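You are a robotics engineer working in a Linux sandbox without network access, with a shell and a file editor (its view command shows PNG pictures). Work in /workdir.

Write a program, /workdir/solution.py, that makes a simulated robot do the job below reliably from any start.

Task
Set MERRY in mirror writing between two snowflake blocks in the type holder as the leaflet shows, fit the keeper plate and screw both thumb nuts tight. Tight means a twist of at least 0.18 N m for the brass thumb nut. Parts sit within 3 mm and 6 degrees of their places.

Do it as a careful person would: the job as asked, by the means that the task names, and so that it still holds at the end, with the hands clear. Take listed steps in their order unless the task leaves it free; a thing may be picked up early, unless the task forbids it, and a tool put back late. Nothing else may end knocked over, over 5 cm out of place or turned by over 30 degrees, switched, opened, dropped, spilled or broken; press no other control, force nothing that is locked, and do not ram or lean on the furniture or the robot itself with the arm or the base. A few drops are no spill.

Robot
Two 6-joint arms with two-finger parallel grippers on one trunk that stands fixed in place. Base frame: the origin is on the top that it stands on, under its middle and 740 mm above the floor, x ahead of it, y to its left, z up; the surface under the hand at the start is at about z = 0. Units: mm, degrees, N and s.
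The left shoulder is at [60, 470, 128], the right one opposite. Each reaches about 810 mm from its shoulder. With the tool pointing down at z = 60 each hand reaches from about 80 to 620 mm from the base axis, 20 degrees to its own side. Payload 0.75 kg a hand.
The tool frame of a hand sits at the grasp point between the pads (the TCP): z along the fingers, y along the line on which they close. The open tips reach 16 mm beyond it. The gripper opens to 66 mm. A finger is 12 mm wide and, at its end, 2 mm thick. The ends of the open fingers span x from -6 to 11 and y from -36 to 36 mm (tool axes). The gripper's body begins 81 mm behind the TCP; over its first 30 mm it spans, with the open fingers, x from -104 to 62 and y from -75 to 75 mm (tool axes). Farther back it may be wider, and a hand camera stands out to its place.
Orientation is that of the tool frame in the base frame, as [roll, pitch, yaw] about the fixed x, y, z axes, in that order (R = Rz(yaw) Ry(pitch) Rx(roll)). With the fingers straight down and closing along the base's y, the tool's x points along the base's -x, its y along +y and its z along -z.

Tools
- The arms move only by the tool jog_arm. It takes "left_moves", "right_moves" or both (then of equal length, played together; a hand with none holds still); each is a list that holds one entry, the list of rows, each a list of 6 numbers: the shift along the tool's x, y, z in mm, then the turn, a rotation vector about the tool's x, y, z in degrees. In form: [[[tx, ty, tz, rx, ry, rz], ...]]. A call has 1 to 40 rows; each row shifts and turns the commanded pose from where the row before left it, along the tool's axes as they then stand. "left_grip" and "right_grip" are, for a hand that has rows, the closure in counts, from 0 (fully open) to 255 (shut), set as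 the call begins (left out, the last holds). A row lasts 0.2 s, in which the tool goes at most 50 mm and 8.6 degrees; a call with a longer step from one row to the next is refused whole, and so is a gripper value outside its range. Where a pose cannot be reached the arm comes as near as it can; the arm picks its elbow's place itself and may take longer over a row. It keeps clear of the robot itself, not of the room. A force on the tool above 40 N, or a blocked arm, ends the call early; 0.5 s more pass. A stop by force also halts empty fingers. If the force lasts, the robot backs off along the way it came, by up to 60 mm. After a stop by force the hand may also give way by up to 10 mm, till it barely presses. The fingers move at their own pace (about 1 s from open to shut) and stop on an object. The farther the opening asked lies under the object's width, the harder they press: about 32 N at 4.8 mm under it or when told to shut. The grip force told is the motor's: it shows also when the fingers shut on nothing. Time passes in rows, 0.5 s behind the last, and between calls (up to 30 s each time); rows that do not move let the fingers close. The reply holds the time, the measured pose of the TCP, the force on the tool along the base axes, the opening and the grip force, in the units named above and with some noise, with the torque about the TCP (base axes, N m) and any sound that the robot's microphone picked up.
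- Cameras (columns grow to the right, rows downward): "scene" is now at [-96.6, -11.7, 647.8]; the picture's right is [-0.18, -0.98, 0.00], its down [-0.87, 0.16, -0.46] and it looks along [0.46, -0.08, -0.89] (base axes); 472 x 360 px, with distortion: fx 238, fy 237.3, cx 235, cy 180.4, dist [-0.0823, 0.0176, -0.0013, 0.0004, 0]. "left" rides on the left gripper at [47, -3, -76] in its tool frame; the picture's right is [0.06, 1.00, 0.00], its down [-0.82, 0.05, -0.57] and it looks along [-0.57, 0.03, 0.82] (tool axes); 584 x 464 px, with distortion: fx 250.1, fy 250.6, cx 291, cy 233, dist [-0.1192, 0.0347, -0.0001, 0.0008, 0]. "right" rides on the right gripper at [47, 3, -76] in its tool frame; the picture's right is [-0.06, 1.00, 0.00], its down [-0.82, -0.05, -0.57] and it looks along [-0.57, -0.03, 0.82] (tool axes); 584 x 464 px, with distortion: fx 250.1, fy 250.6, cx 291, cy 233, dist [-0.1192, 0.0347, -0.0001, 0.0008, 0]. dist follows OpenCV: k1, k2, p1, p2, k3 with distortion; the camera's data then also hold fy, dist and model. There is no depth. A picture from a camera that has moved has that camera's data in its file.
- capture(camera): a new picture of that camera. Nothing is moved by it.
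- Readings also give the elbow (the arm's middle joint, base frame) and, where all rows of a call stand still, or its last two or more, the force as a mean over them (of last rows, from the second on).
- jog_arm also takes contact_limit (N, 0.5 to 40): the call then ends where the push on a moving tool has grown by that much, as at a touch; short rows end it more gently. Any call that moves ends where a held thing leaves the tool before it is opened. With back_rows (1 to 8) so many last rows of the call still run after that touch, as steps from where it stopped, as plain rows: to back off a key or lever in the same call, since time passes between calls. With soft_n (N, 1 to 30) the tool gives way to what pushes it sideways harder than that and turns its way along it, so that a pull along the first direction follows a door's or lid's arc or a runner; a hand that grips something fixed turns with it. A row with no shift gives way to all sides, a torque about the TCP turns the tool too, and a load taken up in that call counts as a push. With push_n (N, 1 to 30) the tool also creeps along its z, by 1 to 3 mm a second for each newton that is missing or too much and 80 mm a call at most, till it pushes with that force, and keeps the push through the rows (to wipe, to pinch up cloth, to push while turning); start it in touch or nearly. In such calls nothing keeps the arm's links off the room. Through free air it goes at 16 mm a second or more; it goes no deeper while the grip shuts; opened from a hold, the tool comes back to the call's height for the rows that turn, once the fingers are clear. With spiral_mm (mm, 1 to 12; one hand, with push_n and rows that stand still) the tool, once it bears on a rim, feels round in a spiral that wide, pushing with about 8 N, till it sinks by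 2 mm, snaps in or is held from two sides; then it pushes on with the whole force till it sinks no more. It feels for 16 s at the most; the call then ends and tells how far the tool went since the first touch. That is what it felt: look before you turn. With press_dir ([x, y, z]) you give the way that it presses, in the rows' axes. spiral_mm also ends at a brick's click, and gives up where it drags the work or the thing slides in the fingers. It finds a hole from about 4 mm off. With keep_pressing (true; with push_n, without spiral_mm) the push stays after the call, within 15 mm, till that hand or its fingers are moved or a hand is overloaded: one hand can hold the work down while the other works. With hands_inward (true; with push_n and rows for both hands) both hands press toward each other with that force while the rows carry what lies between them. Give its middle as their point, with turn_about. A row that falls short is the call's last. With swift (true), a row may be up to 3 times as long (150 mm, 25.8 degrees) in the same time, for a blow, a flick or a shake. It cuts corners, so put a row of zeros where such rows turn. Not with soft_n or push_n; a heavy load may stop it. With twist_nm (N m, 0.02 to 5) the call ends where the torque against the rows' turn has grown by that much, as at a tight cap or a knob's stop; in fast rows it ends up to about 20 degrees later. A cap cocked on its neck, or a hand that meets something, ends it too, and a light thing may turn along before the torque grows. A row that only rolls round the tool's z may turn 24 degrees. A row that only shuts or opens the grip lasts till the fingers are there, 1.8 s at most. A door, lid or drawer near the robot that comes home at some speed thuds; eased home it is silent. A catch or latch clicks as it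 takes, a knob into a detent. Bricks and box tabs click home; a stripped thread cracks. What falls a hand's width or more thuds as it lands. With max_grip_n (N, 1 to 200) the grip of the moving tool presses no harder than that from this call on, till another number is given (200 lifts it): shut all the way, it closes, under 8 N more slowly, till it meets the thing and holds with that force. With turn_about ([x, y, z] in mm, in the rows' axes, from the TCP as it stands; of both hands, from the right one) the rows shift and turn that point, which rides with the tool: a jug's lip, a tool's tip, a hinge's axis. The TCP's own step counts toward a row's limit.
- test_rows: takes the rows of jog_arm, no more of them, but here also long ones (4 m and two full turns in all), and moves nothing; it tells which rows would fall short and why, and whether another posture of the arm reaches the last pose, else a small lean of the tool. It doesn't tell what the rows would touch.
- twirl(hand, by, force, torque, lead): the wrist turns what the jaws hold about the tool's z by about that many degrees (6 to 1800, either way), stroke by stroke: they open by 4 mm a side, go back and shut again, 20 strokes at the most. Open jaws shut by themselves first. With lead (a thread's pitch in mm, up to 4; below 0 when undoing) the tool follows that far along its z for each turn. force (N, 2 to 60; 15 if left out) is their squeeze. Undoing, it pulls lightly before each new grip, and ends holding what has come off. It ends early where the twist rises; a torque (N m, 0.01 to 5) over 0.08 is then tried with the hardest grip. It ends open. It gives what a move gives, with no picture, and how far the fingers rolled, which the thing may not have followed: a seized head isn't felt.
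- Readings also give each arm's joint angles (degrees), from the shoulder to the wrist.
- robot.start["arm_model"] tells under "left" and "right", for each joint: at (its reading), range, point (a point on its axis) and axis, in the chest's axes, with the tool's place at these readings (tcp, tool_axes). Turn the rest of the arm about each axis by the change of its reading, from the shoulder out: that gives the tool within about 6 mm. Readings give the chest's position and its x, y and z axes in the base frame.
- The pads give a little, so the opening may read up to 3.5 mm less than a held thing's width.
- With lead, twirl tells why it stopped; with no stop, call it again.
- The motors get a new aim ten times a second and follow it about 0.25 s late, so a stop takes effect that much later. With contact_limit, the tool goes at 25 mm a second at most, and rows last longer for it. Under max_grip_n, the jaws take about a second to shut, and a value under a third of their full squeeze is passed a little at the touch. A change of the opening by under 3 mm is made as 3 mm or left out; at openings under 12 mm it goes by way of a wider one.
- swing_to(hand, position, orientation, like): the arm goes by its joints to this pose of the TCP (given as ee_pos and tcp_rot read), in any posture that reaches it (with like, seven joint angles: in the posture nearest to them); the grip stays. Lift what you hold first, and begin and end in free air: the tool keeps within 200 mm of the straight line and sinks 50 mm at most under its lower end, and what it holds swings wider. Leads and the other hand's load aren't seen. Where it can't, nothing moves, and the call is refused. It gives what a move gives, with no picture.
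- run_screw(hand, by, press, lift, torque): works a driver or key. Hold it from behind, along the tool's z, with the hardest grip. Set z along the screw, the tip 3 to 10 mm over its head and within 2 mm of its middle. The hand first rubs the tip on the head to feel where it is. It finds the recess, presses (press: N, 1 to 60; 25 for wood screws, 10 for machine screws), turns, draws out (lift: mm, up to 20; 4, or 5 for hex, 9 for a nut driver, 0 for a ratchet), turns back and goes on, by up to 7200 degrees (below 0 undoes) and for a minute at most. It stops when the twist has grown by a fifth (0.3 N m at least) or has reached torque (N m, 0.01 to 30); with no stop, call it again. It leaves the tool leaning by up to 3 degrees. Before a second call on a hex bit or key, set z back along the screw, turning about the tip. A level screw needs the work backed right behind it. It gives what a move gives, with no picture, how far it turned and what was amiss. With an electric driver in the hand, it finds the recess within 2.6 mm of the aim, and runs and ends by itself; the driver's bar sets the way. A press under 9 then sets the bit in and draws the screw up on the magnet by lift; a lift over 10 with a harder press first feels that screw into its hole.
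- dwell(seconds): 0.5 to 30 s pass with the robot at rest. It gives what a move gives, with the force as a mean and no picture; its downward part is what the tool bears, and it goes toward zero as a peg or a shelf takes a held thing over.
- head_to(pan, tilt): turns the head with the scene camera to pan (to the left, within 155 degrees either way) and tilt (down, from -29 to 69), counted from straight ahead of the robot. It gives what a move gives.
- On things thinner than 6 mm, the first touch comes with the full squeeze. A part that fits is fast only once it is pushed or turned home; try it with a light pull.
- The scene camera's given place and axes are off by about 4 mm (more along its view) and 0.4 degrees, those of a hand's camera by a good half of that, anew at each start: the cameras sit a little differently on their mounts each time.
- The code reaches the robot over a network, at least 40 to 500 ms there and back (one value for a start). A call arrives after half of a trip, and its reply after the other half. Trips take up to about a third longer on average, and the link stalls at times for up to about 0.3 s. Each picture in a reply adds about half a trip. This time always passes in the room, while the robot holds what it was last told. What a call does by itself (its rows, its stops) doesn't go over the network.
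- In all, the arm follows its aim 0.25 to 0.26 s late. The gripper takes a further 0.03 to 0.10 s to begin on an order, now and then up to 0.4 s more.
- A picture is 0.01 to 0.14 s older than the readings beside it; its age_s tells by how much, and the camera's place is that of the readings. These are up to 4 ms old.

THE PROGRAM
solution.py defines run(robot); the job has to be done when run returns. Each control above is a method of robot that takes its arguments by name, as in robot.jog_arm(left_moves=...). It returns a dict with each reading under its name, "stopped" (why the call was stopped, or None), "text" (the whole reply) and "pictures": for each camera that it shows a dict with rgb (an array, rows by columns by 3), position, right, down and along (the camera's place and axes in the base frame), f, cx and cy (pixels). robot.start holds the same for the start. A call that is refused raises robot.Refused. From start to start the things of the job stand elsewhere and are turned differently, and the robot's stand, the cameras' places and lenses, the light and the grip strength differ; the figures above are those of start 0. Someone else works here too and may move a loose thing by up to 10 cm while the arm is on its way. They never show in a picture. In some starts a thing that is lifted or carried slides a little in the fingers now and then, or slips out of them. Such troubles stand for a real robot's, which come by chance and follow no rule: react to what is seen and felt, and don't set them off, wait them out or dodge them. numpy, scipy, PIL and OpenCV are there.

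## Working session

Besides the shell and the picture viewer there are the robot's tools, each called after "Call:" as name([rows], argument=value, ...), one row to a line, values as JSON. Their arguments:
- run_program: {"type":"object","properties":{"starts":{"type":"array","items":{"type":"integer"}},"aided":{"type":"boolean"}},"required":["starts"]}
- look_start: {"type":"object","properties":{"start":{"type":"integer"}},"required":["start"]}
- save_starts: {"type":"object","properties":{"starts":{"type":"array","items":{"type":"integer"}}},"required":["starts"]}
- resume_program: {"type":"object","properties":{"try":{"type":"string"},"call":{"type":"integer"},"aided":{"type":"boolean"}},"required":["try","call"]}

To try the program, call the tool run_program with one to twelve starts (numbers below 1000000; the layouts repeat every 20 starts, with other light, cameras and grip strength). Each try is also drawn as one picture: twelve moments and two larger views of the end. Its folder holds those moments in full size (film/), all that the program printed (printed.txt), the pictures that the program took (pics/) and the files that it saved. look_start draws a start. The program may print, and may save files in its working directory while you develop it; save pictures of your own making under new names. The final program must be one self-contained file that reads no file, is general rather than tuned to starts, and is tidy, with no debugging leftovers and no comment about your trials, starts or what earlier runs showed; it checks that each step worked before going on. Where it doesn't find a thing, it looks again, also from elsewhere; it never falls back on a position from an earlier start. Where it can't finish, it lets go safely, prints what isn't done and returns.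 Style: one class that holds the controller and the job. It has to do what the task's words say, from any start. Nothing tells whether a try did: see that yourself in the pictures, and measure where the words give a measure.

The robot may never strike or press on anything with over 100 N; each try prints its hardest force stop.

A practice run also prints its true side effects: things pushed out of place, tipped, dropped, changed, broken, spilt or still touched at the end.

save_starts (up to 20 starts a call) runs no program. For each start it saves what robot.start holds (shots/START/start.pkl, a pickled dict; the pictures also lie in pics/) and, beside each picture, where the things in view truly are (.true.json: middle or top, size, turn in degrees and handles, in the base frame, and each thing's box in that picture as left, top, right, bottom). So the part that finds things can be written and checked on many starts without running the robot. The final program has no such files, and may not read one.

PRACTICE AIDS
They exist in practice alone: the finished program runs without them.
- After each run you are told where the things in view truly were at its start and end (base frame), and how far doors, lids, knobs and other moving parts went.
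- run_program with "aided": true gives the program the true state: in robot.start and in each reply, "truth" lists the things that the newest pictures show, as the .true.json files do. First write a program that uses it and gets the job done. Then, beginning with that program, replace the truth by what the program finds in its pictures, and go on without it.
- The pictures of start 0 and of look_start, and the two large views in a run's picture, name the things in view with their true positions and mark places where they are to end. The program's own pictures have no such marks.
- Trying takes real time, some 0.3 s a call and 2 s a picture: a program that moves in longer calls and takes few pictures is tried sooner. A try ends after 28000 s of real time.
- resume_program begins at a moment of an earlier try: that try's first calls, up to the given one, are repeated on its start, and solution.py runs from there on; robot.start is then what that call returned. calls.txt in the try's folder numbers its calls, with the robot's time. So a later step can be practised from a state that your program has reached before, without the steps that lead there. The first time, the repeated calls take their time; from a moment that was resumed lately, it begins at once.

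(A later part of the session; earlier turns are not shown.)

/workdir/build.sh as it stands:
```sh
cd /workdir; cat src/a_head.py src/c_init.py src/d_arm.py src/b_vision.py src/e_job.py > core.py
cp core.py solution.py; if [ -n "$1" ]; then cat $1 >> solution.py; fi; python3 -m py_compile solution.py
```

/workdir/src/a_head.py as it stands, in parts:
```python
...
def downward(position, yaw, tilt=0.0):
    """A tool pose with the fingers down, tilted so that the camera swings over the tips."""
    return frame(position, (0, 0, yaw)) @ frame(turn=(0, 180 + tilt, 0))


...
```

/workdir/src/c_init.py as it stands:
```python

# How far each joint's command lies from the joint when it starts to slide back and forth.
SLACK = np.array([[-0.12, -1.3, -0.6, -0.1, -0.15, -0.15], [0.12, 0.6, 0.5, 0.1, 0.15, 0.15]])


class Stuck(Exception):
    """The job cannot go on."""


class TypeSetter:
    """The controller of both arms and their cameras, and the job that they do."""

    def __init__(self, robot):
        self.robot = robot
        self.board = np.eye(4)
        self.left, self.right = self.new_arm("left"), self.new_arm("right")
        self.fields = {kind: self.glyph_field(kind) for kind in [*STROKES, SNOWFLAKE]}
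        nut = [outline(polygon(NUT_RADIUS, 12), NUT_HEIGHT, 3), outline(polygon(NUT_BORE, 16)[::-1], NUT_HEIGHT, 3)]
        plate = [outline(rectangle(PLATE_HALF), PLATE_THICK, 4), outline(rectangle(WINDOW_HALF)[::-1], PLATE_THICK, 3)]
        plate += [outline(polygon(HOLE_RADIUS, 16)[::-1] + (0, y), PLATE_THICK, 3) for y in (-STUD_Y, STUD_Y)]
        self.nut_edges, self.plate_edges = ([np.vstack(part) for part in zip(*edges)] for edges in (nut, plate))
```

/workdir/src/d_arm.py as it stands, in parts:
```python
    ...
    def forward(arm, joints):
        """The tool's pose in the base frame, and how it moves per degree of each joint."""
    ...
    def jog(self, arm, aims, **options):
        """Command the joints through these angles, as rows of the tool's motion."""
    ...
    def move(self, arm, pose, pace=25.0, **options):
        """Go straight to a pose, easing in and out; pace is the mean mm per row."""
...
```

```bash
cd /workdir && head -50 runs/006_start0/printed.txt; ls runs; cat kin.py | head -80
```

```text
True [ 0.48 -0.11  0.46]
True [-1.19  0.41 -1.25]
True [ 0.57  0.26  0.1  -2.32  0.52  1.25]
0 0 [ 0.14 -0.31 -0.49  0.19 -0.24 -0.02] [ 0.04  1.79  3.19  1.33 -5.23 -1.56] [ 0.16  1.91  3.05  0.9  -5.18 -1.26] [ 0.11  0.36  0.45  0.74 -0.35 -0.63]
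0 1 [-0.29 -0.72 -0.72 -0.   -0.22 -0.33] [-0.12 -0.12  0.14  0.43 -0.05 -0.29] [-0.01 -0.    0.1   0.29 -0.2  -0.5 ] [-0.17 -1.8   0.49  0.65 -0.21 -0.43]
0 2 [ 0.05 -0.09 -0.56 -0.2   0.24  0.08] [-0.11 -0.12  0.04  0.14  0.15  0.2 ] [-0.23 -0.09  0.17  0.57 -0.05 -0.05] [-0.07 -1.98  0.37  0.22  0.11  0.14]
0 3 [-0.07  0.9   0.68  0.09  0.04  0.17] [ 0.12 -0.03 -0.13 -0.43  0.2   0.26] [ 0.1  -0.19 -0.03 -0.53  0.33  0.49] [ 0.18 -1.82 -0.32  0.29 -0.   -0.07]
0 4 [ 0.32 -0.61  0.27 -0.   -0.14 -0.16] [ 0.02  0.16 -0.1   0.09 -0.14 -0.23] [ 0.04  0.24 -0.28 -0.02 -0.08 -0.32] [ 0.16  0.35 -0.22  0.56 -0.33 -0.4 ]
0 5 [ 0.45  0.21 -1.15 -0.1   0.24  0.19] [-0.03 -0.08  0.19  0.11 -0.06  0.09] [-0.18  0.    0.32  0.45 -0.25 -0.06] [ 0.06 -1.9   0.33  0.23 -0.15  0.08]
0 6 [ 1.33  0.71 -0.01  0.2  -0.05  0.21] [ 0.15 -0.08 -0.13 -0.35  0.19  0.14] [ 0.04 -0.04 -0.24 -0.59  0.38  0.39] [ 0.27 -2.1  -0.11  0.42 -0.1  -0.14]
0 7 [-0.47 -1.34  2.46 -0.3  -0.23 -0.22] [ 0.11 -0.04  0.11  0.24 -0.19 -0.24] [ 0.24 -0.21 -0.05  0.19 -0.22 -0.33] [ 0.16 -1.93  0.49  0.52 -0.2  -0.44]
0 0 [-1.28 -0.08 -0.87  0.2   0.24 -0.21] [-0.06 -0.16  0.85  0.09 -0.33  0.07] [ 0.01 -0.02  0.75  0.26 -0.06 -0.1 ] [-0.07 -2.07  0.68  0.34 -0.47  0.03]
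0 1 [-0.37  0.7   0.06  0.19 -0.04 -0.1 ] [-0.07 -0.15  0.1  -0.18 -0.27  0.17] [-0.03 -0.21  0.14 -0.34 -0.09  0.21] [-0.13 -2.16  0.65  0.42 -0.67  0.02]
0 2 [ 0.18 -0.61 -0.77 -0.11 -0.03 -0.12] [-0.04  0.06 -0.04  0.16 -0.18 -0.03] [-0.05  0.18 -0.05  0.27 -0.37 -0.25] [-0.12  0.25 -0.06  0.39 -0.48 -0.24]
0 3 [ 1.   -0.32  0.55 -0.11 -0.23  0.16] [ 0.01 -0.12  0.01 -0.11  0.19  0.22] [ 0.   -0.16 -0.02 -0.34  0.02  0.45] [-0.12 -2.13 -0.04  0.55 -0.03 -0.2 ]
0 4 [-0.52  0.61 -0.37 -0.01  0.24  0.18] [ 0.01  0.03  0.03  0.24  0.17 -0.23] [-0.03 -0.03  0.22  0.46  0.14 -0.18] [-0.09  0.32  0.46  0.37  0.03 -0.37]
0 5 [-0.53  1.23 -2.06  0.2   0.25 -0.12] [ 0.04  0.07 -0.19 -0.22  0.04 -0.05] [-0.04  0.15  0.06  0.04  0.04 -0.37] [ 0.23  0.39 -0.32  0.05  0.03 -0.04]
0 6 [ 0.23 -1.44  2.04 -0.21 -0.32 -0.1 ] [ 0.08 -0.08 -0.25 -0.26 -0.    0.33] [ 0.21 -0.15 -0.52 -0.52 -0.02  0.46] [ 0.12 -2.1  -0.14  0.36  0.05 -0.08]
0 7 [ 1.06  1.52 -1.36  0.09  0.24  0.38] [-0.12  0.07  0.26  0.26  0.02 -0.13] [-0.36  0.07  0.51  0.44 -0.07 -0.07] [ 0.05  0.38  0.33  0.31  0.11 -0.26]
1 0 [-0.11 -0.76  2.12  0.09 -0.11 -0.12] [-0.03  1.9   2.82  0.85 -4.92 -1.3 ] [ 0.06  1.9   2.38  0.62 -4.44 -1.15] [-0.07  0.4   0.78  0.73 -0.92 -0.55]
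1 1 [-0.47 -0.06 -0.78  0.09 -0.09 -0.24] [-0.09  0.01  0.44  0.22 -0.47 -0.15] [-0.02  0.07  0.47  0.15 -0.51 -0.29] [-0.17  0.33  0.75  0.78 -0.72 -0.4 ]
1 2 [-0.98 -0.68  2.77 -0.42  0.09  0.09] [-0.07 -0.07 -0.03  0.08  0.03  0.15] [-0.02 -0.4   0.05  0.34 -0.06  0.19] [-0.24 -1.76 -0.42  0.52 -0.1  -0.25]
1 3 [ 0.51 -0.48  2.68 -0.42 -0.1   0.06] [-0.06  0.33 -0.08 -0.26  0.1  -0.04] [-0.12  0.04 -0.05 -0.14 -0.05 -0.11] [-0.2   0.69 -0.52  0.23  0.07 -0.33]
1 4 [ 0.43  0.26 -1.18  0.18  0.09  0.1 ] [ 0.06  0.29 -0.02 -0.13  0.14  0.07] [ 0.01  0.46 -0.1  -0.16  0.25  0.16] [ 0.12  0.67 -0.45  0.27 -0.01 -0.29]
1 5 [-0.71  1.96 -2.26  0.18  0.09  0.08] [ 0.05 -0.17  0.08  0.03 -0.1  -0.08] [ 0.04 -0.28  0.69  0.06 -0.4  -0.08] [ 0.16 -1.73  0.17  0.57 -0.2  -0.42]
1 6 [-0.19 -0.06 -0.98 -0.01 -0.09 -0.24] [ 0.01  0.12 -0.61 -0.03  0.3  -0.01] [ 0.04  0.17 -0.5  -0.    0.12 -0.28] [ 0.12  0.61 -0.56  0.24  0.17 -0.14]
1 7 [ 1.57  0.46  1.23  0.19 -0.1  -0.02] [-0.02 -0.06 -0.11 -0.02  0.18  0.28] [-0.16 -0.04 -0.44 -0.24  0.63  0.28] [-0.06 -1.75 -0.22  0.44 -0.28 -0.3 ]
1 0 [ 0.63 -0.55 -1.39 -0.02  0.    0.01] [ 0.17  0.05  0.6   0.26 -0.79 -0.05] [ 0.12  0.28  0.52  0.31 -0.94 -0.13] [ 0.2   0.38  0.42  0.62 -0.2  -0.33]
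1 1 [-0.15 -0.05 -1.87  0.18 -0.    0.01] [ 0.05 -0.23  0.08 -0.05  0.15  0.09] [ 0.1  -0.02  0.08 -0.16  0.09  0.19] [ 0.15 -1.96  0.42  0.54 -0.01 -0.32]
1 2 [-0.03  0.25 -0.87  0.18 -0.    0.02] [-0.05 -0.21  0.    0.11  0.06 -0.1 ] [-0.03 -0.11 -0.02 -0.01  0.14  0.01] [-0.11 -2.21  0.44  0.75 -0.09 -0.55]
1 3 [-0.76 -0.06  1.28 -0.22  0.09 -0.02] [-0.03 -0.1   0.02  0.13 -0.07 -0.11] [-0.01 -0.31  0.16  0.36 -0.14 -0.22] [-0.13 -2.    0.28  0.53 -0.17 -0.46]
1 4 [ 0.44  0.56  0.2  -0.01  0.   -0.08] [-0.01  0.21 -0.13 -0.23  0.07  0.11] [-0.11  0.14 -0.06 -0.15  0.08 -0.11] [-0.02  0.51 -0.37  0.36 -0.06 -0.04]
1 5 [ 0.85  0.15 -0.58  0.08 -0.09 -0.05] [ 0.1   0.07 -0.07 -0.08 -0.02  0.22] [ 0.03  0.17 -0.14 -0.19 -0.    0.15] [ 0.21  0.41 -0.3   0.46 -0.2   0.06]
1 6 [-0.73 -0.27  1.4  -0.12 -0.    0.02] [ 0.06 -0.1   0.06  0.1  -0.01  0.08] [ 0.14 -0.27  0.08  0.11  0.01  0.18] [ 0.13 -1.88  0.3   0.6  -0.21 -0.05]
1 7 [-0.53 -0.17  1.4  -0.12 -0.    0.02] [-0.08  0.17 -0.02 -0.01 -0.03 -0.11] [-0.03 -0.    0.    0.01  0.01 -0.03] [-0.22  0.58 -0.32  0.59 -0.25 -0.55]
2 0 [-0.97 -1.43  1.63  0.09 -0.11 -0.47] [ 0.14  1.23  3.28  0.44 -4.69 -0.84] [ 0.3   1.39  2.67  0.34 -4.17 -1.05] [ 0.1   0.25  0.92  0.7  -0.8  -0.31]
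2 1 [ 1.01  2.75 -2.97  0.38  0.55  0.26] [-0.16 -0.15  0.61  0.1  -0.53  0.21] [-0.5  -0.08  0.98  0.52 -0.39  0.03] [ 0.09 -2.19  0.54  0.28 -0.71  0.21]
2 2 [ 2.02 -0.34  2.02 -0.53 -0.2   0.34] [ 0.34 -0.07 -0.38 -0.42 -0.14  0.18] [ 0.17 -0.34 -0.2  -0.4  -0.64  0.27] [ 0.27 -1.93 -0.75  0.29 -0.21  0.14]
2 3 [ 1.24 -0.34  2.41 -0.41 -0.28 -0.32] [ 0.16  0.26 -0.17 -0.02  0.5  -0.09] [ 0.04  0.02 -0.14  0.08  0.29 -0.63] [ 0.39  0.62 -0.79  0.19  0.19  0.19]
2 4 [-0.64 -0.92 -0.87 -0.02 -0.1  -0.39] [ 0.12  0.24 -0.04 -0.09  0.21  0.54] [ 0.22  0.42 -0.16 -0.07  0.15  0.21] [ 0.32  0.6  -0.67  0.15  0.26  0.47]
2 5 [-1.32  3.42 -2.41  0.67  0.25  0.18] [-0.09 -0.17  0.12 -0.02  0.06  0.33] [-0.07 -0.35  0.75 -0.16  0.3   0.63] [-0.01 -1.84 -0.05  0.29  0.02  0.14]
2 6 [ 0.79 -0.93  0.75 -0.03 -0.12  0.22] [-0.02  0.18 -0.63  0.14 -0.23 -0.29] [ 0.01  0.3  -0.98 -0.09 -0.12  0.06] [-0.04  0.48 -0.32  0.73 -0.51 -0.55]
2 7 [ 0.13 -2.13  0.29 -0.42 -0.1  -0.3 ] [-0.02 -0.12  0.35  0.22 -0.11 -0.35] [-0.01  0.05  0.1   0.46 -0.4  -0.77] [-0.07 -2.01  0.36  0.49 -0.22 -0.1 ]
2 0 [ 0.34 -0.07  0.34  0.07 -0.02  0.07] [ 0.   -0.38  0.77 -0.2  -0.02  0.38] [-0.   -0.34  0.61 -0.3   0.14  0.51] [-0.07 -2.2   0.61  0.37 -0.38  0.04]
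2 1 [0.23 0.33 0.34 0.07 0.07 0.14] [ 0.01 -0.04  0.16  0.1  -0.16 -0.13] [-0.03 -0.06  0.11  0.09 -0.01  0.  ] [-0.04 -2.18  0.66  0.54 -0.55 -0.36]
2 2 [-1.22  0.45 -4.55  0.27  0.18 -0.12] [ 0.04  0.02  0.05  0.01 -0.15 -0.13] [ 0.11  0.32  0.38  0.13 -0.44 -0.27] [ 0.22  0.17  0.34  0.41 -0.28 -0.25]
2 3 [ 0.12 -0.38 -0.25 -0.03 -0.12  0.2 ] [-0.07 -0.3  -0.33 -0.12  0.29  0.13] [-0.01 -0.27 -0.32 -0.31  0.13  0.45] [-0.14 -2.21 -0.39  0.56  0.27 -0.21]
2 4 [ 0.06 -0.79  2.04 -0.03 -0.03  0.18] [-0.07 -0.03 -0.01  0.19  0.16 -0.32] [-0.01 -0.04 -0.38  0.05  0.47  0.03] [-0.21 -2.2  -0.    0.78 -0.04 -0.66]
2 5 [ 0.13 -1.4   2.51 -0.33 -0.02  0.17] [-0.06  0.01  0.37  0.14 -0.31 -0.35] [-0.03 -0.07  0.09  0.19 -0.28 -0.15] [-0.26 -2.13  0.62  0.75 -0.45 -0.84]
2 6 [-0.    0.05 -2.66  0.19 -0.   -0.44] [-0.03  0.08  0.28 -0.05 -0.02 -0.2 ] [-0.06  0.37  0.27  0.06 -0.06 -0.74] [-0.23 -0.12  0.72  0.43 -0.41 -0.3 ]
002_start1
003_start0
004_start0
004_start1
004_start11
005_start12
005_start13
005_start14
005_start2
005_start5
005_start8
006_start0
006_start1
import numpy as np
from scipy.spatial.transform import Rotation as Rot
def pose_of(r,h):
    T=np.eye(4); T[:3,:3]=Rot.from_euler('xyz',r[h+'_tcp_rot'],degrees=True).as_matrix(); T[:3,3]=r[h+'_ee_pos']; return T
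def mk(p,yaw=0,tilt=0):
    R=Rot.from_euler('z',yaw,degrees=True).as_matrix()@np.diag([-1.,1,-1])@Rot.from_euler('y',tilt,degrees=True).as_matrix()
    T=np.eye(4);T[:3,:3]=R;T[:3,3]=p;return T
def rows(A,B,step=30,ang=7):
    rv=Rot.from_matrix(A[:3,:3].T@B[:3,:3]).as_rotvec()
    d=B[:3,3]-A[:3,3]
    n=int(max(1,np.ceil(np.linalg.norm(d)/step),np.ceil(np.degrees(np.linalg.norm(rv))/ang)))
    out=[]
    for i in range(n):
        R=A[:3,:3]@Rot.from_rotvec(rv*i/n).as_matrix()
        out.append([float(v) for v in list(R.T@d/n)+list(np.degrees(rv)/n)])
    return out
class Kin:
    def __init__(s,st,h):
        m=st['arm_model'][h]; k=[0,1,3,4,5,6]; s.k=k
        s.at=np.array(m['at'])[k]; s.ax=np.array(m['axis'])[k]; s.ax/=np.linalg.norm(s.ax,axis=1)[:,None]
        s.pt=np.array(m['point'])[k]+st['chest position']
        s.T=np.eye(4); u,_,v=np.linalg.svd(np.array(m['tool_axes']).T); s.T[:3,:3]=u@v; s.T[:3,3]=np.array(m['tcp'])+st['chest position']
    def fk(s,q):
        M=np.eye(4); A=[];P=[]
        for a,p,d in zip(s.ax,s.pt,np.radians(q-s.at)):
            A.append(M[:3,:3]@a); P.append(M[:3,:3]@p+M[:3,3])
            E=np.eye(4); E[:3,:3]=Rot.from_rotvec(a*d).as_matrix(); E[:3,3]=p-E[:3,:3]@p; M=M@E
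        T=M@s.T; A=np.array(A);P=np.array(P)
        return T,np.radians(np.vstack([np.cross(A,T[:3,3]-P).T,A.T]))
    def ik(s,T,q):
        q=np.array(q,float)
        if len(q)==7:q=q[s.k]
        for _ in range(30):
            U,J=s.fk(q); e=np.r_[T[:3,3]-U[:3,3],Rot.from_matrix(T[:3,:3]@U[:3,:3].T).as_rotvec()]
            d=np.linalg.solve(J,e); d*=min(1,15/np.abs(d).max()); q=q+d
            if np.abs(d).max()<1e-4:break
        return q
```

View /workdir/start0/pics/000_scene.png

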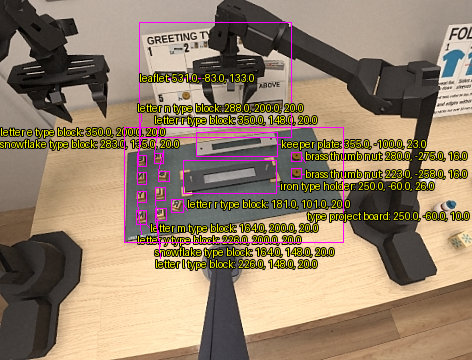

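```bash
cd /workdir && cat > s1.py <<'EOF'
import pickle, numpy as np, core
np.set_printoptions(suppress=True, precision=2, linewidth=220)
class R: pass
for st in (0,1):
    r=R(); r.start=pickle.load(open(f'shots/{st}/start.pkl','rb'))
    S=core.TypeSetter(r); arm=S.left
    log=pickle.load(open(f'runs/006_start{st}/log.pkl','rb'))
    L=[];T=[]
    for k,i,a,want,aim,q,rep in log:
        P,J=S.forward(arm,q)
        J=J.copy(); J[:3]=np.degrees(J[:3])/1000
        tau=J.T@np.r_[rep['left_force'],rep['left_wrist_torque']]
        L.append(aim-q);T.append(tau)
    L=np.array(L);T=np.array(T)
    for j in range(6):
        A=np.c_[L[:,j],np.ones(len(L))]
        c=np.linalg.lstsq(A,T[:,j],rcond=None)[0]
        print(st,j,c,'res',(A@c-T[:,j]).std(),'tau sd',T[:,j].std(),'lead sd',L[:,j].std())
    for n in range(0,32): print(L[n],T[n], log[n][5]-log[n][2], log[n][6]['time'])
print(log[3][6]['text'])
EOF
python3 s1.py
```

```text
0 0 [-1.27 -0.11] res 0.6985526437989122 tau sd 0.7294043561052853 lead sd 0.16501337129381713
0 1 [-0.24  0.37] res 1.936678772728573 tau sd 1.960111531884951 lead sd 1.2819968569098457
0 2 [-5.1   1.17] res 3.6801328278964407 tau sd 4.435405307580064 lead sd 0.4852883004662373
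0 3 [ 0.   -0.02] res 0.18498864836817278 tau sd 0.18498998867002608 lead sd 0.1679498256105625
0 4 [1.88 0.05] res 3.2026545423172528 tau sd 3.2517738305671404 lead sd 0.2995704925761734
0 5 [-0. -0.] res 0.04149744915742683 tau sd 0.0415019150953358 lead sd 0.25221032965570794
[ 0.11  0.36  0.45  0.74 -0.35 -0.63] [ 0.07 -2.34 -1.86  0.1  -0.19 -0.03] [ 0.16  1.91  3.05  0.9  -5.18 -1.26] 18.7
[-0.17 -1.8   0.49  0.65 -0.21 -0.43] [-0.47 -0.1  -5.    0.18 -3.11 -0.03] [-0.01 -0.    0.1   0.29 -0.2  -0.5 ] 19.7
[-0.07 -1.98  0.37  0.22  0.11  0.14] [-0.34  0.21 -4.62  0.16 -3.27 -0.05] [-0.23 -0.09  0.17  0.57 -0.05 -0.05] 20.6
[ 0.18 -1.82 -0.32  0.29 -0.   -0.07] [-0.13  4.16  2.69 -0.22  0.11  0.04] [ 0.1  -0.19 -0.03 -0.53  0.33  0.49] 21.6
[ 0.16  0.35 -0.22  0.56 -0.33 -0.4 ] [ 1.08  0.61  4.39 -0.12  2.8  -0.04] [ 0.04  0.24 -0.28 -0.02 -0.08 -0.32] 22.6
[ 0.06 -1.9   0.33  0.23 -0.15  0.08] [-0.11  0.2  -4.94  0.45 -3.04  0.04] [-0.18  0.    0.32  0.45 -0.25 -0.06] 23.6
[ 0.27 -2.1  -0.11  0.42 -0.1  -0.14] [-0.83  4.28  3.1  -0.52  0.31 -0.03] [ 0.04 -0.04 -0.24 -0.59  0.38  0.39] 24.6
[ 0.16 -1.93  0.49  0.52 -0.2  -0.44] [-0.3   1.91 -1.05 -0.14 -1.62 -0.04] [ 0.24 -0.21 -0.05  0.19 -0.22 -0.33] 25.6
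[-0.07 -2.07  0.68  0.34 -0.47  0.03] [-0.69  0.35 -4.91  0.04 -3.17 -0.1 ] [ 0.01 -0.02  0.75  0.26 -0.06 -0.1 ] 26.5
[-0.13 -2.16  0.65  0.42 -0.67  0.02] [ 0.14  1.49 -2.8   0.32 -2.27  0.02] [-0.03 -0.21  0.14 -0.34 -0.09  0.21] 27.5
[-0.12  0.25 -0.06  0.39 -0.48 -0.24] [ 1.    0.91  4.8  -0.14  3.22  0.02] [-0.05  0.18 -0.05  0.27 -0.37 -0.25] 28.5
[-0.12 -2.13 -0.04  0.55 -0.03 -0.2 ] [-0.59  3.44  0.49 -0.19 -0.72  0.01] [ 0.   -0.16 -0.02 -0.34  0.02  0.45] 29.5
[-0.09  0.32  0.46  0.37  0.03 -0.37] [ 1.03 -2.34 -1.93  0.39 -0.64 -0.03] [-0.03 -0.03  0.22  0.46  0.14 -0.18] 30.5
[ 0.23  0.39 -0.32  0.05  0.03 -0.04] [ 0.23  0.46  3.66 -0.09  2.24  0.09] [-0.04  0.15  0.06  0.04  0.04 -0.37] 31.5
[ 0.12 -2.1  -0.14  0.36  0.05 -0.08] [-0.59  3.11  0.85 -0.19 -0.54  0.02] [ 0.21 -0.15 -0.52 -0.52 -0.02  0.46] 32.5
[ 0.05  0.38  0.33  0.31  0.11 -0.26] [ 0.12 -2.09 -1.38  0.21 -0.31  0.03] [-0.36  0.07  0.51  0.44 -0.07 -0.07] 33.5
[-0.07  0.4   0.78  0.73 -0.92 -0.55] [-0.02 -3.15 -2.7   0.15 -0.48 -0.05] [ 0.06  1.9   2.38  0.62 -4.44 -1.15] 36.0
[-0.17  0.33  0.75  0.78 -0.72 -0.4 ] [ 0.32 -2.87 -2.83  0.29 -0.66 -0.03] [-0.02  0.07  0.47  0.15 -0.51 -0.29] 37.0
[-0.24 -1.76 -0.42  0.52 -0.1  -0.25] [-0.24  2.64 -0.26 -0.23 -0.98 -0.12] [-0.02 -0.4   0.05  0.34 -0.06  0.19] 38.0
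[-0.2   0.69 -0.52  0.23  0.07 -0.33] [ 0.13  0.11  2.76 -0.07  1.65  0.07] [-0.12  0.04 -0.05 -0.14 -0.05 -0.11] 39.0
[ 0.12  0.67 -0.45  0.27 -0.01 -0.29] [ 0.01  0.55  3.74 -0.2   2.1   0.06] [ 0.01  0.46 -0.1  -0.16  0.25  0.16] 39.9
[ 0.16 -1.73  0.17  0.57 -0.2  -0.42] [-0.92  0.15 -4.86 -0.01 -3.22 -0.07] [ 0.04 -0.28  0.69  0.06 -0.4  -0.08] 40.9
[ 0.12  0.61 -0.56  0.24  0.17 -0.14] [ 0.72  1.28  5.06 -0.13  2.84  0.06] [ 0.04  0.17 -0.5  -0.    0.12 -0.28] 41.9
[-0.06 -1.75 -0.22  0.44 -0.28 -0.3 ] [-0.37  2.86 -0.17 -0.08 -0.84  0.01] [-0.16 -0.04 -0.44 -0.24  0.63  0.28] 43.0
[ 0.2   0.38  0.42  0.62 -0.2  -0.33] [-0.61 -2.7  -2.17  0.07 -0.3   0.04] [ 0.12  0.28  0.52  0.31 -0.94 -0.13] 44.0
[ 0.15 -1.96  0.42  0.54 -0.01 -0.32] [-1.25  1.21 -3.13 -0.13 -2.76 -0.01] [ 0.1  -0.02  0.08 -0.16  0.09  0.19] 45.0
[-0.11 -2.21  0.44  0.75 -0.09 -0.55] [ 0.05  2.34 -1.73  0.01 -2.24 -0.03] [-0.03 -0.11 -0.02 -0.01  0.14  0.01] 45.9
[-0.13 -2.    0.28  0.53 -0.17 -0.46] [-0.28  0.98 -3.57  0.12 -2.67  0.02] [-0.01 -0.31  0.16  0.36 -0.14 -0.22] 46.9
[-0.02  0.51 -0.37  0.36 -0.06 -0.04] [ 0.67  0.87  4.61 -0.06  2.62  0.05] [-0.11  0.14 -0.06 -0.15  0.08 -0.11] 47.9
[ 0.21  0.41 -0.3   0.46 -0.2   0.06] [ 0.21  1.69  5.61 -0.29  3.    0.07] [ 0.03  0.17 -0.14 -0.19 -0.    0.15] 48.9
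[ 0.13 -1.88  0.3   0.6  -0.21 -0.05] [-0.88  1.96 -1.99 -0.1  -2.31 -0.01] [ 0.14 -0.27  0.08  0.11  0.01  0.18] 49.9
[-0.22  0.58 -0.32  0.59 -0.25 -0.55] [0.71 0.19 3.28 0.08 2.39 0.05] [-0.03 -0.    0.    0.01  0.01 -0.03] 50.9
1 0 [-1.94 -0.06] res 0.6701134390079863 tau sd 0.7256136271829831 lead sd 0.1435496462308428
1 1 [-0.31  0.06] res 2.226339057235815 tau sd 2.2604606732532173 lead sd 1.2750246471731534
1 2 [-7.77  0.91] res 3.1847650940764356 tau sd 4.769131491764754 lead sd 0.4571258743916642
1 3 [ 0.04 -0.03] res 0.1876863117937839 tau sd 0.18777609642955445 lead sd 0.16238727858508195
1 4 [ 2.68 -0.09] res 3.3222083502481525 tau sd 3.4032015134627933 lead sd 0.27525469405127595
1 5 [-0.02 -0.  ] res 0.038872880955666225 tau sd 0.03913374983823558 lead sd 0.22148155628064214
[ 0.03  0.54  0.48  0.75 -0.23 -0.5 ] [-0.58 -3.35 -2.8   0.03 -0.6  -0.01] [ 0.33  1.93  2.34  0.63 -4.06 -0.98] 16.3
[-0.12 -1.11  0.64  0.37 -0.36 -0.18] [-0.38 -1.15 -3.95  0.28 -2.16  0.04] [-0.14  0.07  0.17  0.58 -0.1  -0.62] 17.3
[-0.25 -1.4   0.5   0.48 -0.26 -0.09] [-0.74 -0.51 -4.81  0.19 -2.96  0.  ] [ 0.06 -0.04  0.29 -0.51 -0.24  0.5 ] 18.3
[-0.24 -1.7  -0.45  0.6   0.15 -0.24] [ 0.42  4.23  3.24 -0.28  0.6  -0.05] [-0.15  0.   -0.45  0.21  0.07 -0.27] 19.4
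[ 0.05 -1.82  0.35  0.46  0.08 -0.17] [-0.73  0.03 -5.33  0.11 -3.51 -0.05] [-0.03 -0.17  0.47  0.34  0.1  -0.11] 20.4
[ 0.08  0.45 -0.43  0.35 -0.07 -0.14] [ 0.04  1.26  5.64 -0.35  3.34  0.03] [ 0.04 -0.01 -0.18 -0.27 -0.31  0.16] 21.4
[ 0.02  0.49  0.47  0.5  -0.04 -0.41] [-0.06 -2.33 -1.73  0.06 -0.46 -0.04] [ 0.06  0.14 -0.09  0.12  0.35  0.06] 22.4
[-0.22 -1.91  0.51  0.59 -0.25 -0.54] [ 0.18  0.49 -3.63  0.21 -2.67 -0.06] [-0.06 -0.07  0.17 -0.05 -0.02 -0.05] 23.4
[-0.07 -1.88  0.53  0.27 -0.42 -0.21] [-0.37  0.12 -5.34  0.24 -3.48 -0.03] [-0.14 -0.43  0.68  0.51 -0.33 -0.57] 24.4
[0.22 0.52 0.16 0.14 0.2  0.23] [-0.52 -2.17 -0.91 -0.01 -0.03  0.02] [ 0.    0.01  0.39 -0.18 -0.76  0.05] 25.5
[ 0.27  0.44 -0.58  0.1   0.09  0.3 ] [ 0.21  2.13  5.93 -0.51  3.1  -0.05] [ 0.11  0.09 -0.42 -0.12  0.57  0.22] 26.4
[ 0.21 -1.93  0.23  0.25  0.    0.04] [-1.06  1.01 -3.19  0.   -2.68  0.05] [ 0.09 -0.07 -0.03 -0.18  0.13  0.31] 27.4
[-0.06 -1.8   0.38  0.24 -0.21 -0.13] [-0.67  0.18 -5.15  0.14 -3.39  0.  ] [-0.19 -0.13  0.02  0.37 -0.03 -0.47] 28.5
[ 0.15  0.53  0.37  0.46 -0.06  0.01] [-0.26 -3.04 -2.46  0.21 -0.48  0.05] [ 0.18  0.04  0.16 -0.5  -0.21  0.25] 29.5
[-0.1   0.55 -0.46  0.71  0.15 -0.26] [ 0.55  1.21  5.3  -0.31  3.09 -0.02] [-0.02  0.06 -0.24  0.03  0.09  0.09] 30.5
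[ 0.01  0.49  0.27  0.05 -0.01  0.22] [-0.29 -2.93 -3.23  0.16 -1.   -0.01] [-0.14  0.07  0.24  0.87  0.22 -0.64] 31.5
[ 0.21  0.49  0.59  0.49 -0.4  -0.27] [-0.49 -3.41 -2.99  0.05 -0.74 -0.01] [ 0.01  1.84  2.72  0.75 -4.28 -1.39] 34.1
[ 0.18 -1.96  0.62  0.22 -0.57  0.09] [-1.   -0.07 -5.35  0.01 -3.66 -0.02] [ 0.03 -0.03  0.3   0.27 -0.13 -0.56] 35.1
[-0.03 -1.71  0.13  0.3  -0.01  0.02] [ 0.35  1.68 -2.28  0.27 -2.3  -0.02] [ 0.01 -0.27  0.51 -0.29 -0.74  0.54] 36.1
[-0.08  0.72 -0.82  0.44  0.33 -0.18] [ 1.2   1.6   5.95 -0.2   3.45 -0.05] [-0.    0.15 -0.41  0.08  0.35 -0.1 ] 37.1
[-0.07  0.67 -0.66  0.33  0.22 -0.24] [ 0.54  0.56  4.42 -0.05  2.78  0.08] [-0.06  0.15 -0.25 -0.08  0.32 -0.01] 38.1
[ 0.23 -1.85  0.24  0.34 -0.13 -0.42] [-1.07  0.15 -5.19 -0.03 -3.52 -0.06] [ 0.02  0.06  0.14  0.13 -0.24  0.1 ] 39.1
[ 0.16 -1.81  0.21  0.54  0.01 -0.37] [-1.14  0.21 -4.74  0.07 -3.49  0.04] [ 0.07 -0.31  0.06 -0.38  0.35 -0.24] 40.1
[-0.17  0.54 -0.45  0.56  0.05 -0.12] [ 0.64  1.33  5.46 -0.2   3.27  0.  ] [ 0.04  0.43 -0.25  0.26 -0.38  0.14] 41.1
[-0.11 -1.93  0.58  0.47 -0.14 -0.25] [-1.02 -0.02 -5.25  0.15 -3.85  0.04] [-0.16 -0.05  0.14  0.17  0.02 -0.27] 42.1
[ 0.16 -1.98  0.7   0.45 -0.42 -0.25] [-1.08 -0.07 -5.67  0.14 -3.77  0.02] [ 0.2  -0.24  0.34 -0.14  0.07  0.24] 43.1
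[ 0.08  0.51  0.33  0.1  -0.11  0.17] [ 0.37 -3.21 -3.01  0.27 -0.75 -0.06] [-0.3   0.2   0.4   0.48 -0.59 -0.67] 44.1
[ 0.26 -2.07 -0.32  0.24 -0.12  0.13] [-0.14  4.33  2.98 -0.4   0.5  -0.05] [ 0.1   0.01 -0.66 -0.42  0.55  0.46] 45.1
[ 0.18 -1.97  0.41  0.38 -0.08  0.02] [-1.58  0.21 -5.55 -0.01 -3.82  0.04] [ 0.16 -0.35  0.22 -0.14 -0.38  0.19] 46.1
[-0.04  0.45  0.36  0.34 -0.11 -0.21] [ 0.07 -1.77 -0.7   0.16 -0.08  0.05] [ 0.    0.44  0.14  0.12  0.32 -0.02] 47.4
[-0.08 -1.91 -0.46  0.43 -0.35 -0.08] [-0.1   4.77  2.92 -0.18  0.48  0.08] [-0.05 -0.24  0.05 -0.08 -0.03 -0.24] 48.3
[-0.09  0.5  -0.5   0.53  0.1  -0.04] [ 0.51  0.59  3.12 -0.13  2.07 -0.07] [-0.02  0.01 -0.15 -0.09 -0.6   0.29] 49.4
time: 19.4
left_ee_pos: [346.1, 42.3, 82.8]
left_tcp_rot: [-175.8, -20.2, -93.4]
left_force: [-1.8, 1.1, -8.6]
left_wrist_torque: [-0.15, -0.26, 0.04]
left_finger_gap: 65.9
left_grasp_force: 0.1
left_joint angles: [52.4, 23.2, 0.0, 88.5, 12.8, 50.8, 133.1]
left_elbow: [165.0, 333.0, 379.9]
right_ee_pos: [298.2, -449.9, 201.3]
right_tcp_rot: [-179.9, 0.4, -179.8]
right_force: [5.4, 0.1, 1.1]
right_wrist_torque: [-0.04, 0.11, 0.02]
right_finger_gap: 65.9
right_grasp_force: 0.1
right_joint angles: [4.9, -22.8, 0.0, 117.8, -0.1, 84.6, 4.6]
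right_elbow: [-0.9, -475.1, 428.0]
left joints allow a turn about the tool's z of: [300.0, -40.0]
chest position: [-0.1, -0.0, 128.0]
chest axes: [[1.0, 0.0, 0.0], [0.0, 1.0, 0.0], [0.0, 0.0, 1.0]]
head pan, tilt: [-0.1, 61.9]
```

```bash
cd /workdir && ls runs/00[2346]*/ | head -70; head -c 1500 runs/006_start0/calls.txt; for f in an3.py an4.py an5.py; do echo "== $f"; head -30 $f; done
```

```text
runs/002_start1/:
pics

runs/003_start0/:
calls.txt
film
film.png
log.pkl
pics
printed.txt
solution.py

runs/004_start0/:
calls.txt
film
film.png
log.pkl
pics
printed.txt
solution.py

runs/004_start1/:
calls.txt
film
film.png
log.pkl
pics
printed.txt
solution.py

runs/004_start11/:
calls.txt
film
film.png
log.pkl
pics
printed.txt
solution.py

runs/006_start0/:
calls.txt
film
film.png
log.pkl
pics
printed.txt
solution.py

runs/006_start1/:
calls.txt
film
film.png
log.pkl
pics
printed.txt
solution.py
1 4.2 s jog_arm
2 4.2 s capture
3 7.3 s jog_arm
4 7.3 s capture
5 8.6 s head_to
6 8.7 s capture
7 15.3 s jog_arm
8 15.3 s capture
9 17.3 s jog_arm
10 18.7 s jog_arm
11 19.7 s jog_arm
12 20.6 s jog_arm
13 21.6 s jog_arm
14 22.6 s jog_arm
15 23.6 s jog_arm
16 24.6 s jog_arm
17 25.6 s jog_arm
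18 26.5 s jog_arm
19 27.5 s jog_arm
20 28.5 s jog_arm
21 29.5 s jog_arm
22 30.5 s jog_arm
23 31.5 s jog_arm
24 32.5 s jog_arm
25 33.5 s jog_arm
26 34.6 s jog_arm
27 36.0 s jog_arm
28 37.0 s jog_arm
29 38.0 s jog_arm
30 39.0 s jog_arm
31 39.9 s jog_arm
32 40.9 s jog_arm
33 41.9 s jog_arm
34 43.0 s jog_arm
35 44.0 s jog_arm
36 45.0 s jog_arm
37 45.9 s jog_arm
38 46.9 s jog_arm
39 47.9 s jog_arm
40 48.9 s jog_arm
41 49.9 s jog_arm
42 50.9 s jog_arm
43 52.2 s jog_arm
44 53.7 s jog_arm
45 54.7 s jog_arm
46 55.7 s jog_arm
47 56.7 s jog_arm
48 57.7 s jog_arm
49 58.7 s jog_arm
50 59.6 s jog_arm
51 60.6 s jog_arm
52 61.6 s jog_arm
53 62.6 s jog_arm
54 63.6 s jog_arm
55 64.6 s jog_arm
56 65.6 s jog_arm
57 66.5 s jog_arm
58 67.5 s jog_arm
59 68.5 s jog_arm
60 70.3 s jog_arm
61 71.9 s jog_arm
62 72.9 s jog_arm
63 73.8 s jog_arm
64 74.8 s jog_arm
65 75.8 s jog_arm
66 76.8 s jog_arm
67 77.8 s jog_arm
68 78.8 s jog_arm
69 79.7 s jog_arm
70 80.7 s jog_arm
71 81.7 s jog_arm
72 82.7 s jog_arm
73 83.7 s jog_arm
74 84.7 s jog_arm
75 85.7 s jog_arm
76 86.6 s jog_arm
77 87.9 s jog_arm
78 89.3 s jog_arm
79 90.3 s jog_arm
80 91.3 s jog_arm
81 92.2 s jog_arm
82 93.2 s jog_arm
83 94.2 s jog_arm
84 95.2 s jog_arm
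85 == an3.py
from geo import *; from kin import *; import tools
np.set_printoptions(suppress=True,linewidth=200)
ims=[]
for s in (0,1,11):
    st,log=pickle.load(open(f'runs/004_start{s}/log.pkl','rb')); K=Kin(st,'left')
    L=log[2:]
    qc=np.array([K.ik(T,r['left_joint angles']) for h,T,r,c in L]); qr=np.array([K.ik(pose_of(r,'left'),r['left_joint angles']) for h,T,r,c in L])
    tau=np.array([np.degrees(K.fk(q)[1]).T@np.r_[np.array(r['left_force'])/1000,r['left_wrist_torque']] for q,(h,T,r,c) in zip(qr,L)])
    for j in range(6):
        ims.append(tools.plot([(qc[:,j]-qr[:,j],tau[:,j])],300,300,f'j{j}'))
    print([np.polyfit(np.radians(qc[:,j]-qr[:,j]),tau[:,j],1).round(2) for j in range(6)])
tools.sheet(ims,'tmp/a.png',6,1,False)
st=pickle.load(open('shots/0/start.pkl','rb'))
log=pickle.load(open('runs/003_start0/log.pkl','rb'))
prev={}
for h,T,r,c in log:
    K=Kin(st,h); qc=K.ik(T,r[h+'_joint angles']); qr=K.ik(pose_of(r,h),r[h+'_joint angles'])
    tau=np.degrees(K.fk(qr)[1]).T@np.r_[np.array(r[h+'_force'])/1000,r[h+'_wrist_torque']]
    print(h,(qr-prev.get(h,qr)).round(0),(qc-qr).round(2),tau.round(2)); prev[h]=qr
== an4.py
from geo import *; from kin import *; import tools
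np.set_printoptions(suppress=True,linewidth=200)
ims=[]
for h in('left','right'):
  acc=[]
  for s in range(20):
    st=pickle.load(open(f'shots/{s}/start.pkl','rb')); p=st['pictures'][h]
    M=np.linalg.inv(pose_of(st,h))@camT(p); acc.append(np.r_[M[:3,3],np.degrees(Rot.from_matrix(M[:3,:3]).as_rotvec())])
    if s in(0,2,4):
      for sg in(-1,1):
        xs=np.arange(-15,25,.1); zs=np.arange(-30,25,.1)
        X=np.zeros((len(zs),len(xs),3)); X[...,0]=xs[None]; X[...,2]=zs[:,None]; X[...,1]=sg*33
        uv=proj(p,M,X)[0].astype('f4')
        im=cv2.remap(p['rgb'],uv[...,0],uv[...,1],cv2.INTER_CUBIC)[...,::-1]
        im=(255*(im/255.)**0.5).astype('u1')
        for x in range(-15,25,5):
            for z in range(-30,25,5): cv2.circle(im,(int((x+15)*10),int((z+30)*10)),3 if x==0==z else 1,(0,0,255),-1)
        ims.append(im)
  print(h,np.mean(acc,0).round(3),np.std(acc,0).round(3))
tools.sheet(ims,'tmp/a.png',6,0.75,False)
== an5.py
from geo import *; from kin import *; import tools
np.set_printoptions(suppress=True,linewidth=200)
def place(p,T,m):
    v,u=np.mgrid[4:464:6,4:584:6]; v=v.ravel();u=u.ravel()
    d=rays(p,np.c_[u,v]); g=p['rgb'].mean(2); lev=np.median(g[m>0])
    s=np.where(m[v,u]>0,1,np.where(g[v,u]>0.6*lev,-1,0))*((d@T[2,:3])<-0.2)
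    A=hit(T,d,8);B=hit(T,d,19.4); best=[]
    for i in range(-2,3):
        for j in range(-2,3):
            o=np.array([i*20,j*20,0]); a=np.abs(A+o); b=np.abs(B+o)
            on=(a[:,0]<145)&(a[:,1]<310)&~((a[:,0]<32)&(a[:,1]<135))&~((b[:,0]<32)&(b[:,1]<135))
            best.append(((s*on).sum(),i,j))
    best.sort(reverse=True); return best
D={}; RES=[]
for s in (2,5,8,12,13,14):
    st,log=pickle.load(open(f'runs/005_start{s}/log.pkl','rb'))
    b=[t for t in json.load(open(f'shots/{s}/pics/000_scene.true.json'))['things'] if 'holder' in t['name']][0]['centre']
    D[s]=[]
    for tag,h,T,r,c in log:
        if not c or h=='scene': continue
        p=c['pictures'][h]; Tr=camT(p); Tr[:2,3]-=b[:2]
        T0=Tr.copy(); T0[0,3]-=4.8
        Tt,m,(uv,d,ax,w,mmpp,res)=gridfit(p,T0); Tt[0,3]+=4.8
        bb=place(p,Tt,m); Tt[:2,3]+=np.array(bb[0][1:])*20
        X=hit(Tt,d,8); c_=X[np.arange(len(X)),ax]-np.array([4.8,0])[ax]
        k=(np.abs(res)<.6)&(mmpp<0.8); RES.append(np.c_[ax,np.round(c_/20),c_-np.round(c_/20)*20][k])
        M=np.linalg.inv(camT(p))@pose_of(r,h)
        D[s].append((tag,h,p,Tt,r,c['truth'],b))
        if s in(14,12): print(s,tag[:10],h,len(d),np.median(abs(res)).round(2),bb[0][0]-bb[1][0],((Tt@M)[:3,3]-(Tr@M)[:3,3]).round(1),np.degrees(Rot.from_matrix(Tt[:3,:3]@Tr[:3,:3].T).as_rotvec()).round(1),(np.array(r[h+'_ee_pos'])-T[:3,3]).round(1))
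pickle.dump(D,open('tmp/D.pkl','wb'))
```

```bash
cd /workdir && cat > src/e_job.py <<'EOF'

    def run(self):
        import pickle
        np.set_printoptions(suppress=True, precision=2, linewidth=200)
        self.move(self.right, downward((300, -450, 200), 0, 0))
        arm = self.left
        self.move(arm, downward((250, -60, 120), 90, 20))
        log = []
        def go(tag, d):
            r = self.jog(arm, [arm.aim + d])
            log.append((tag, arm.aim.copy(), arm.joints.copy(), r))
        e = np.eye(6)
        arm.aim = arm.aim.copy()
        go("centre", arm.joints + np.array([0, -0.8, 0, 0, 0, 0]) - arm.aim)
        for j in (4, 3, 5, 0, 2):
            for s in [1] * 12 + [-1] * 20 + [1] * 8:
                go(f"stair{j}", e[j] * s * 0.1)
        for s in (0.3, -0.3, -0.3, 0.3, 0.6, -0.6, -0.6, 0.6, 0.6, -1.2, 1.2, -1.2, 0.6):
            go("shoulder", e[1] * s)
        for s in [1] * 25 + [-1] * 40:
            go("stair1", e[1] * s * 0.1)
        rng = np.random.default_rng(1)
        for k in range(60):
            go("random", rng.normal(0, 0.5, 6) * (rng.random(6) < 0.5))
        pickle.dump(log, open("log.pkl", "wb"))


def run(robot):
    TypeSetter(robot).run()
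EOF
sh build.sh
```

```text
(no output)
```

Call:
run_program(starts=[0], aided=true)

```text
start 0: the program ran to its end; ended at 340 s after 341 calls; force stops 0; side effects: none; picture: runs/007_start0/film.png
truly, at the start (base frame, mm): snowflake type block middle [283.0, 135.0, 20.0], turned -105.0 degrees; letter m type block middle [164.0, 200.0, 20.0], turned -90.0 degrees; letter e type block middle [350.0, 200.0, 20.0], turned -90.0 degrees; letter r type block middle [181.0, 101.0, 20.0], turned -117.0 degrees; letter r type block middle [350.0, 148.0, 20.0], turned -90.0 degrees; letter y type block middle [226.0, 200.0, 20.0], turned -90.0 degrees; snowflake type block middle [164.0, 148.0, 20.0], turned -90.0 degrees; keeper plate middle [355.0, -100.0, 23.0], turned -90.0 degrees; brass thumb nut middle [280.0, -275.0, 16.0], turned -90.0 degrees; brass thumb nut middle [223.0, -258.0, 16.0], turned -101.0 degrees; leaflet middle [531.0, -83.0, 133.0], turned -91.0 degrees; iron type holder middle [250.0, -60.0, 26.0], turned -90.0 degrees; type project board middle [250.0, -60.0, 10.0], turned -90.0 degrees; letter n type block middle [288.0, 200.0, 20.0], turned -90.0 degrees; letter l type block middle [226.0, 148.0, 20.0], turned -90.0 degrees
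truly, at the end (base frame, mm): snowflake type block middle [283.0, 135.0, 20.0], turned -105.0 degrees; letter m type block middle [164.0, 200.0, 20.0], turned -90.0 degrees; letter e type block middle [350.0, 200.0, 20.0], turned -90.0 degrees; letter r type block middle [181.0, 101.0, 20.0], turned -117.0 degrees; letter r type block middle [350.0, 148.0, 20.0], turned -90.0 degrees; letter y type block middle [226.0, 200.0, 20.0], turned -90.0 degrees; snowflake type block middle [164.0, 148.0, 20.0], turned -90.0 degrees; keeper plate middle [355.0, -100.0, 23.0], turned -90.0 degrees; brass thumb nut middle [280.0, -275.0, 16.0], turned -90.0 degrees; brass thumb nut middle [223.0, -258.0, 16.0], turned -101.0 degrees; iron type holder middle [250.0, -60.0, 26.0], turned -90.0 degrees; type project board middle [250.0, -60.0, 10.0], turned -90.0 degrees; letter l type block middle [226.0, 148.0, 20.0], turned -90.0 degrees; leaflet middle [531.0, -83.0, 133.0], turned -91.0 degrees; letter n type block middle [288.0, 200.0, 20.0], turned -90.0 degrees; tin middle [125.0, -655.0, 12.0], turned -90.0 degrees
```

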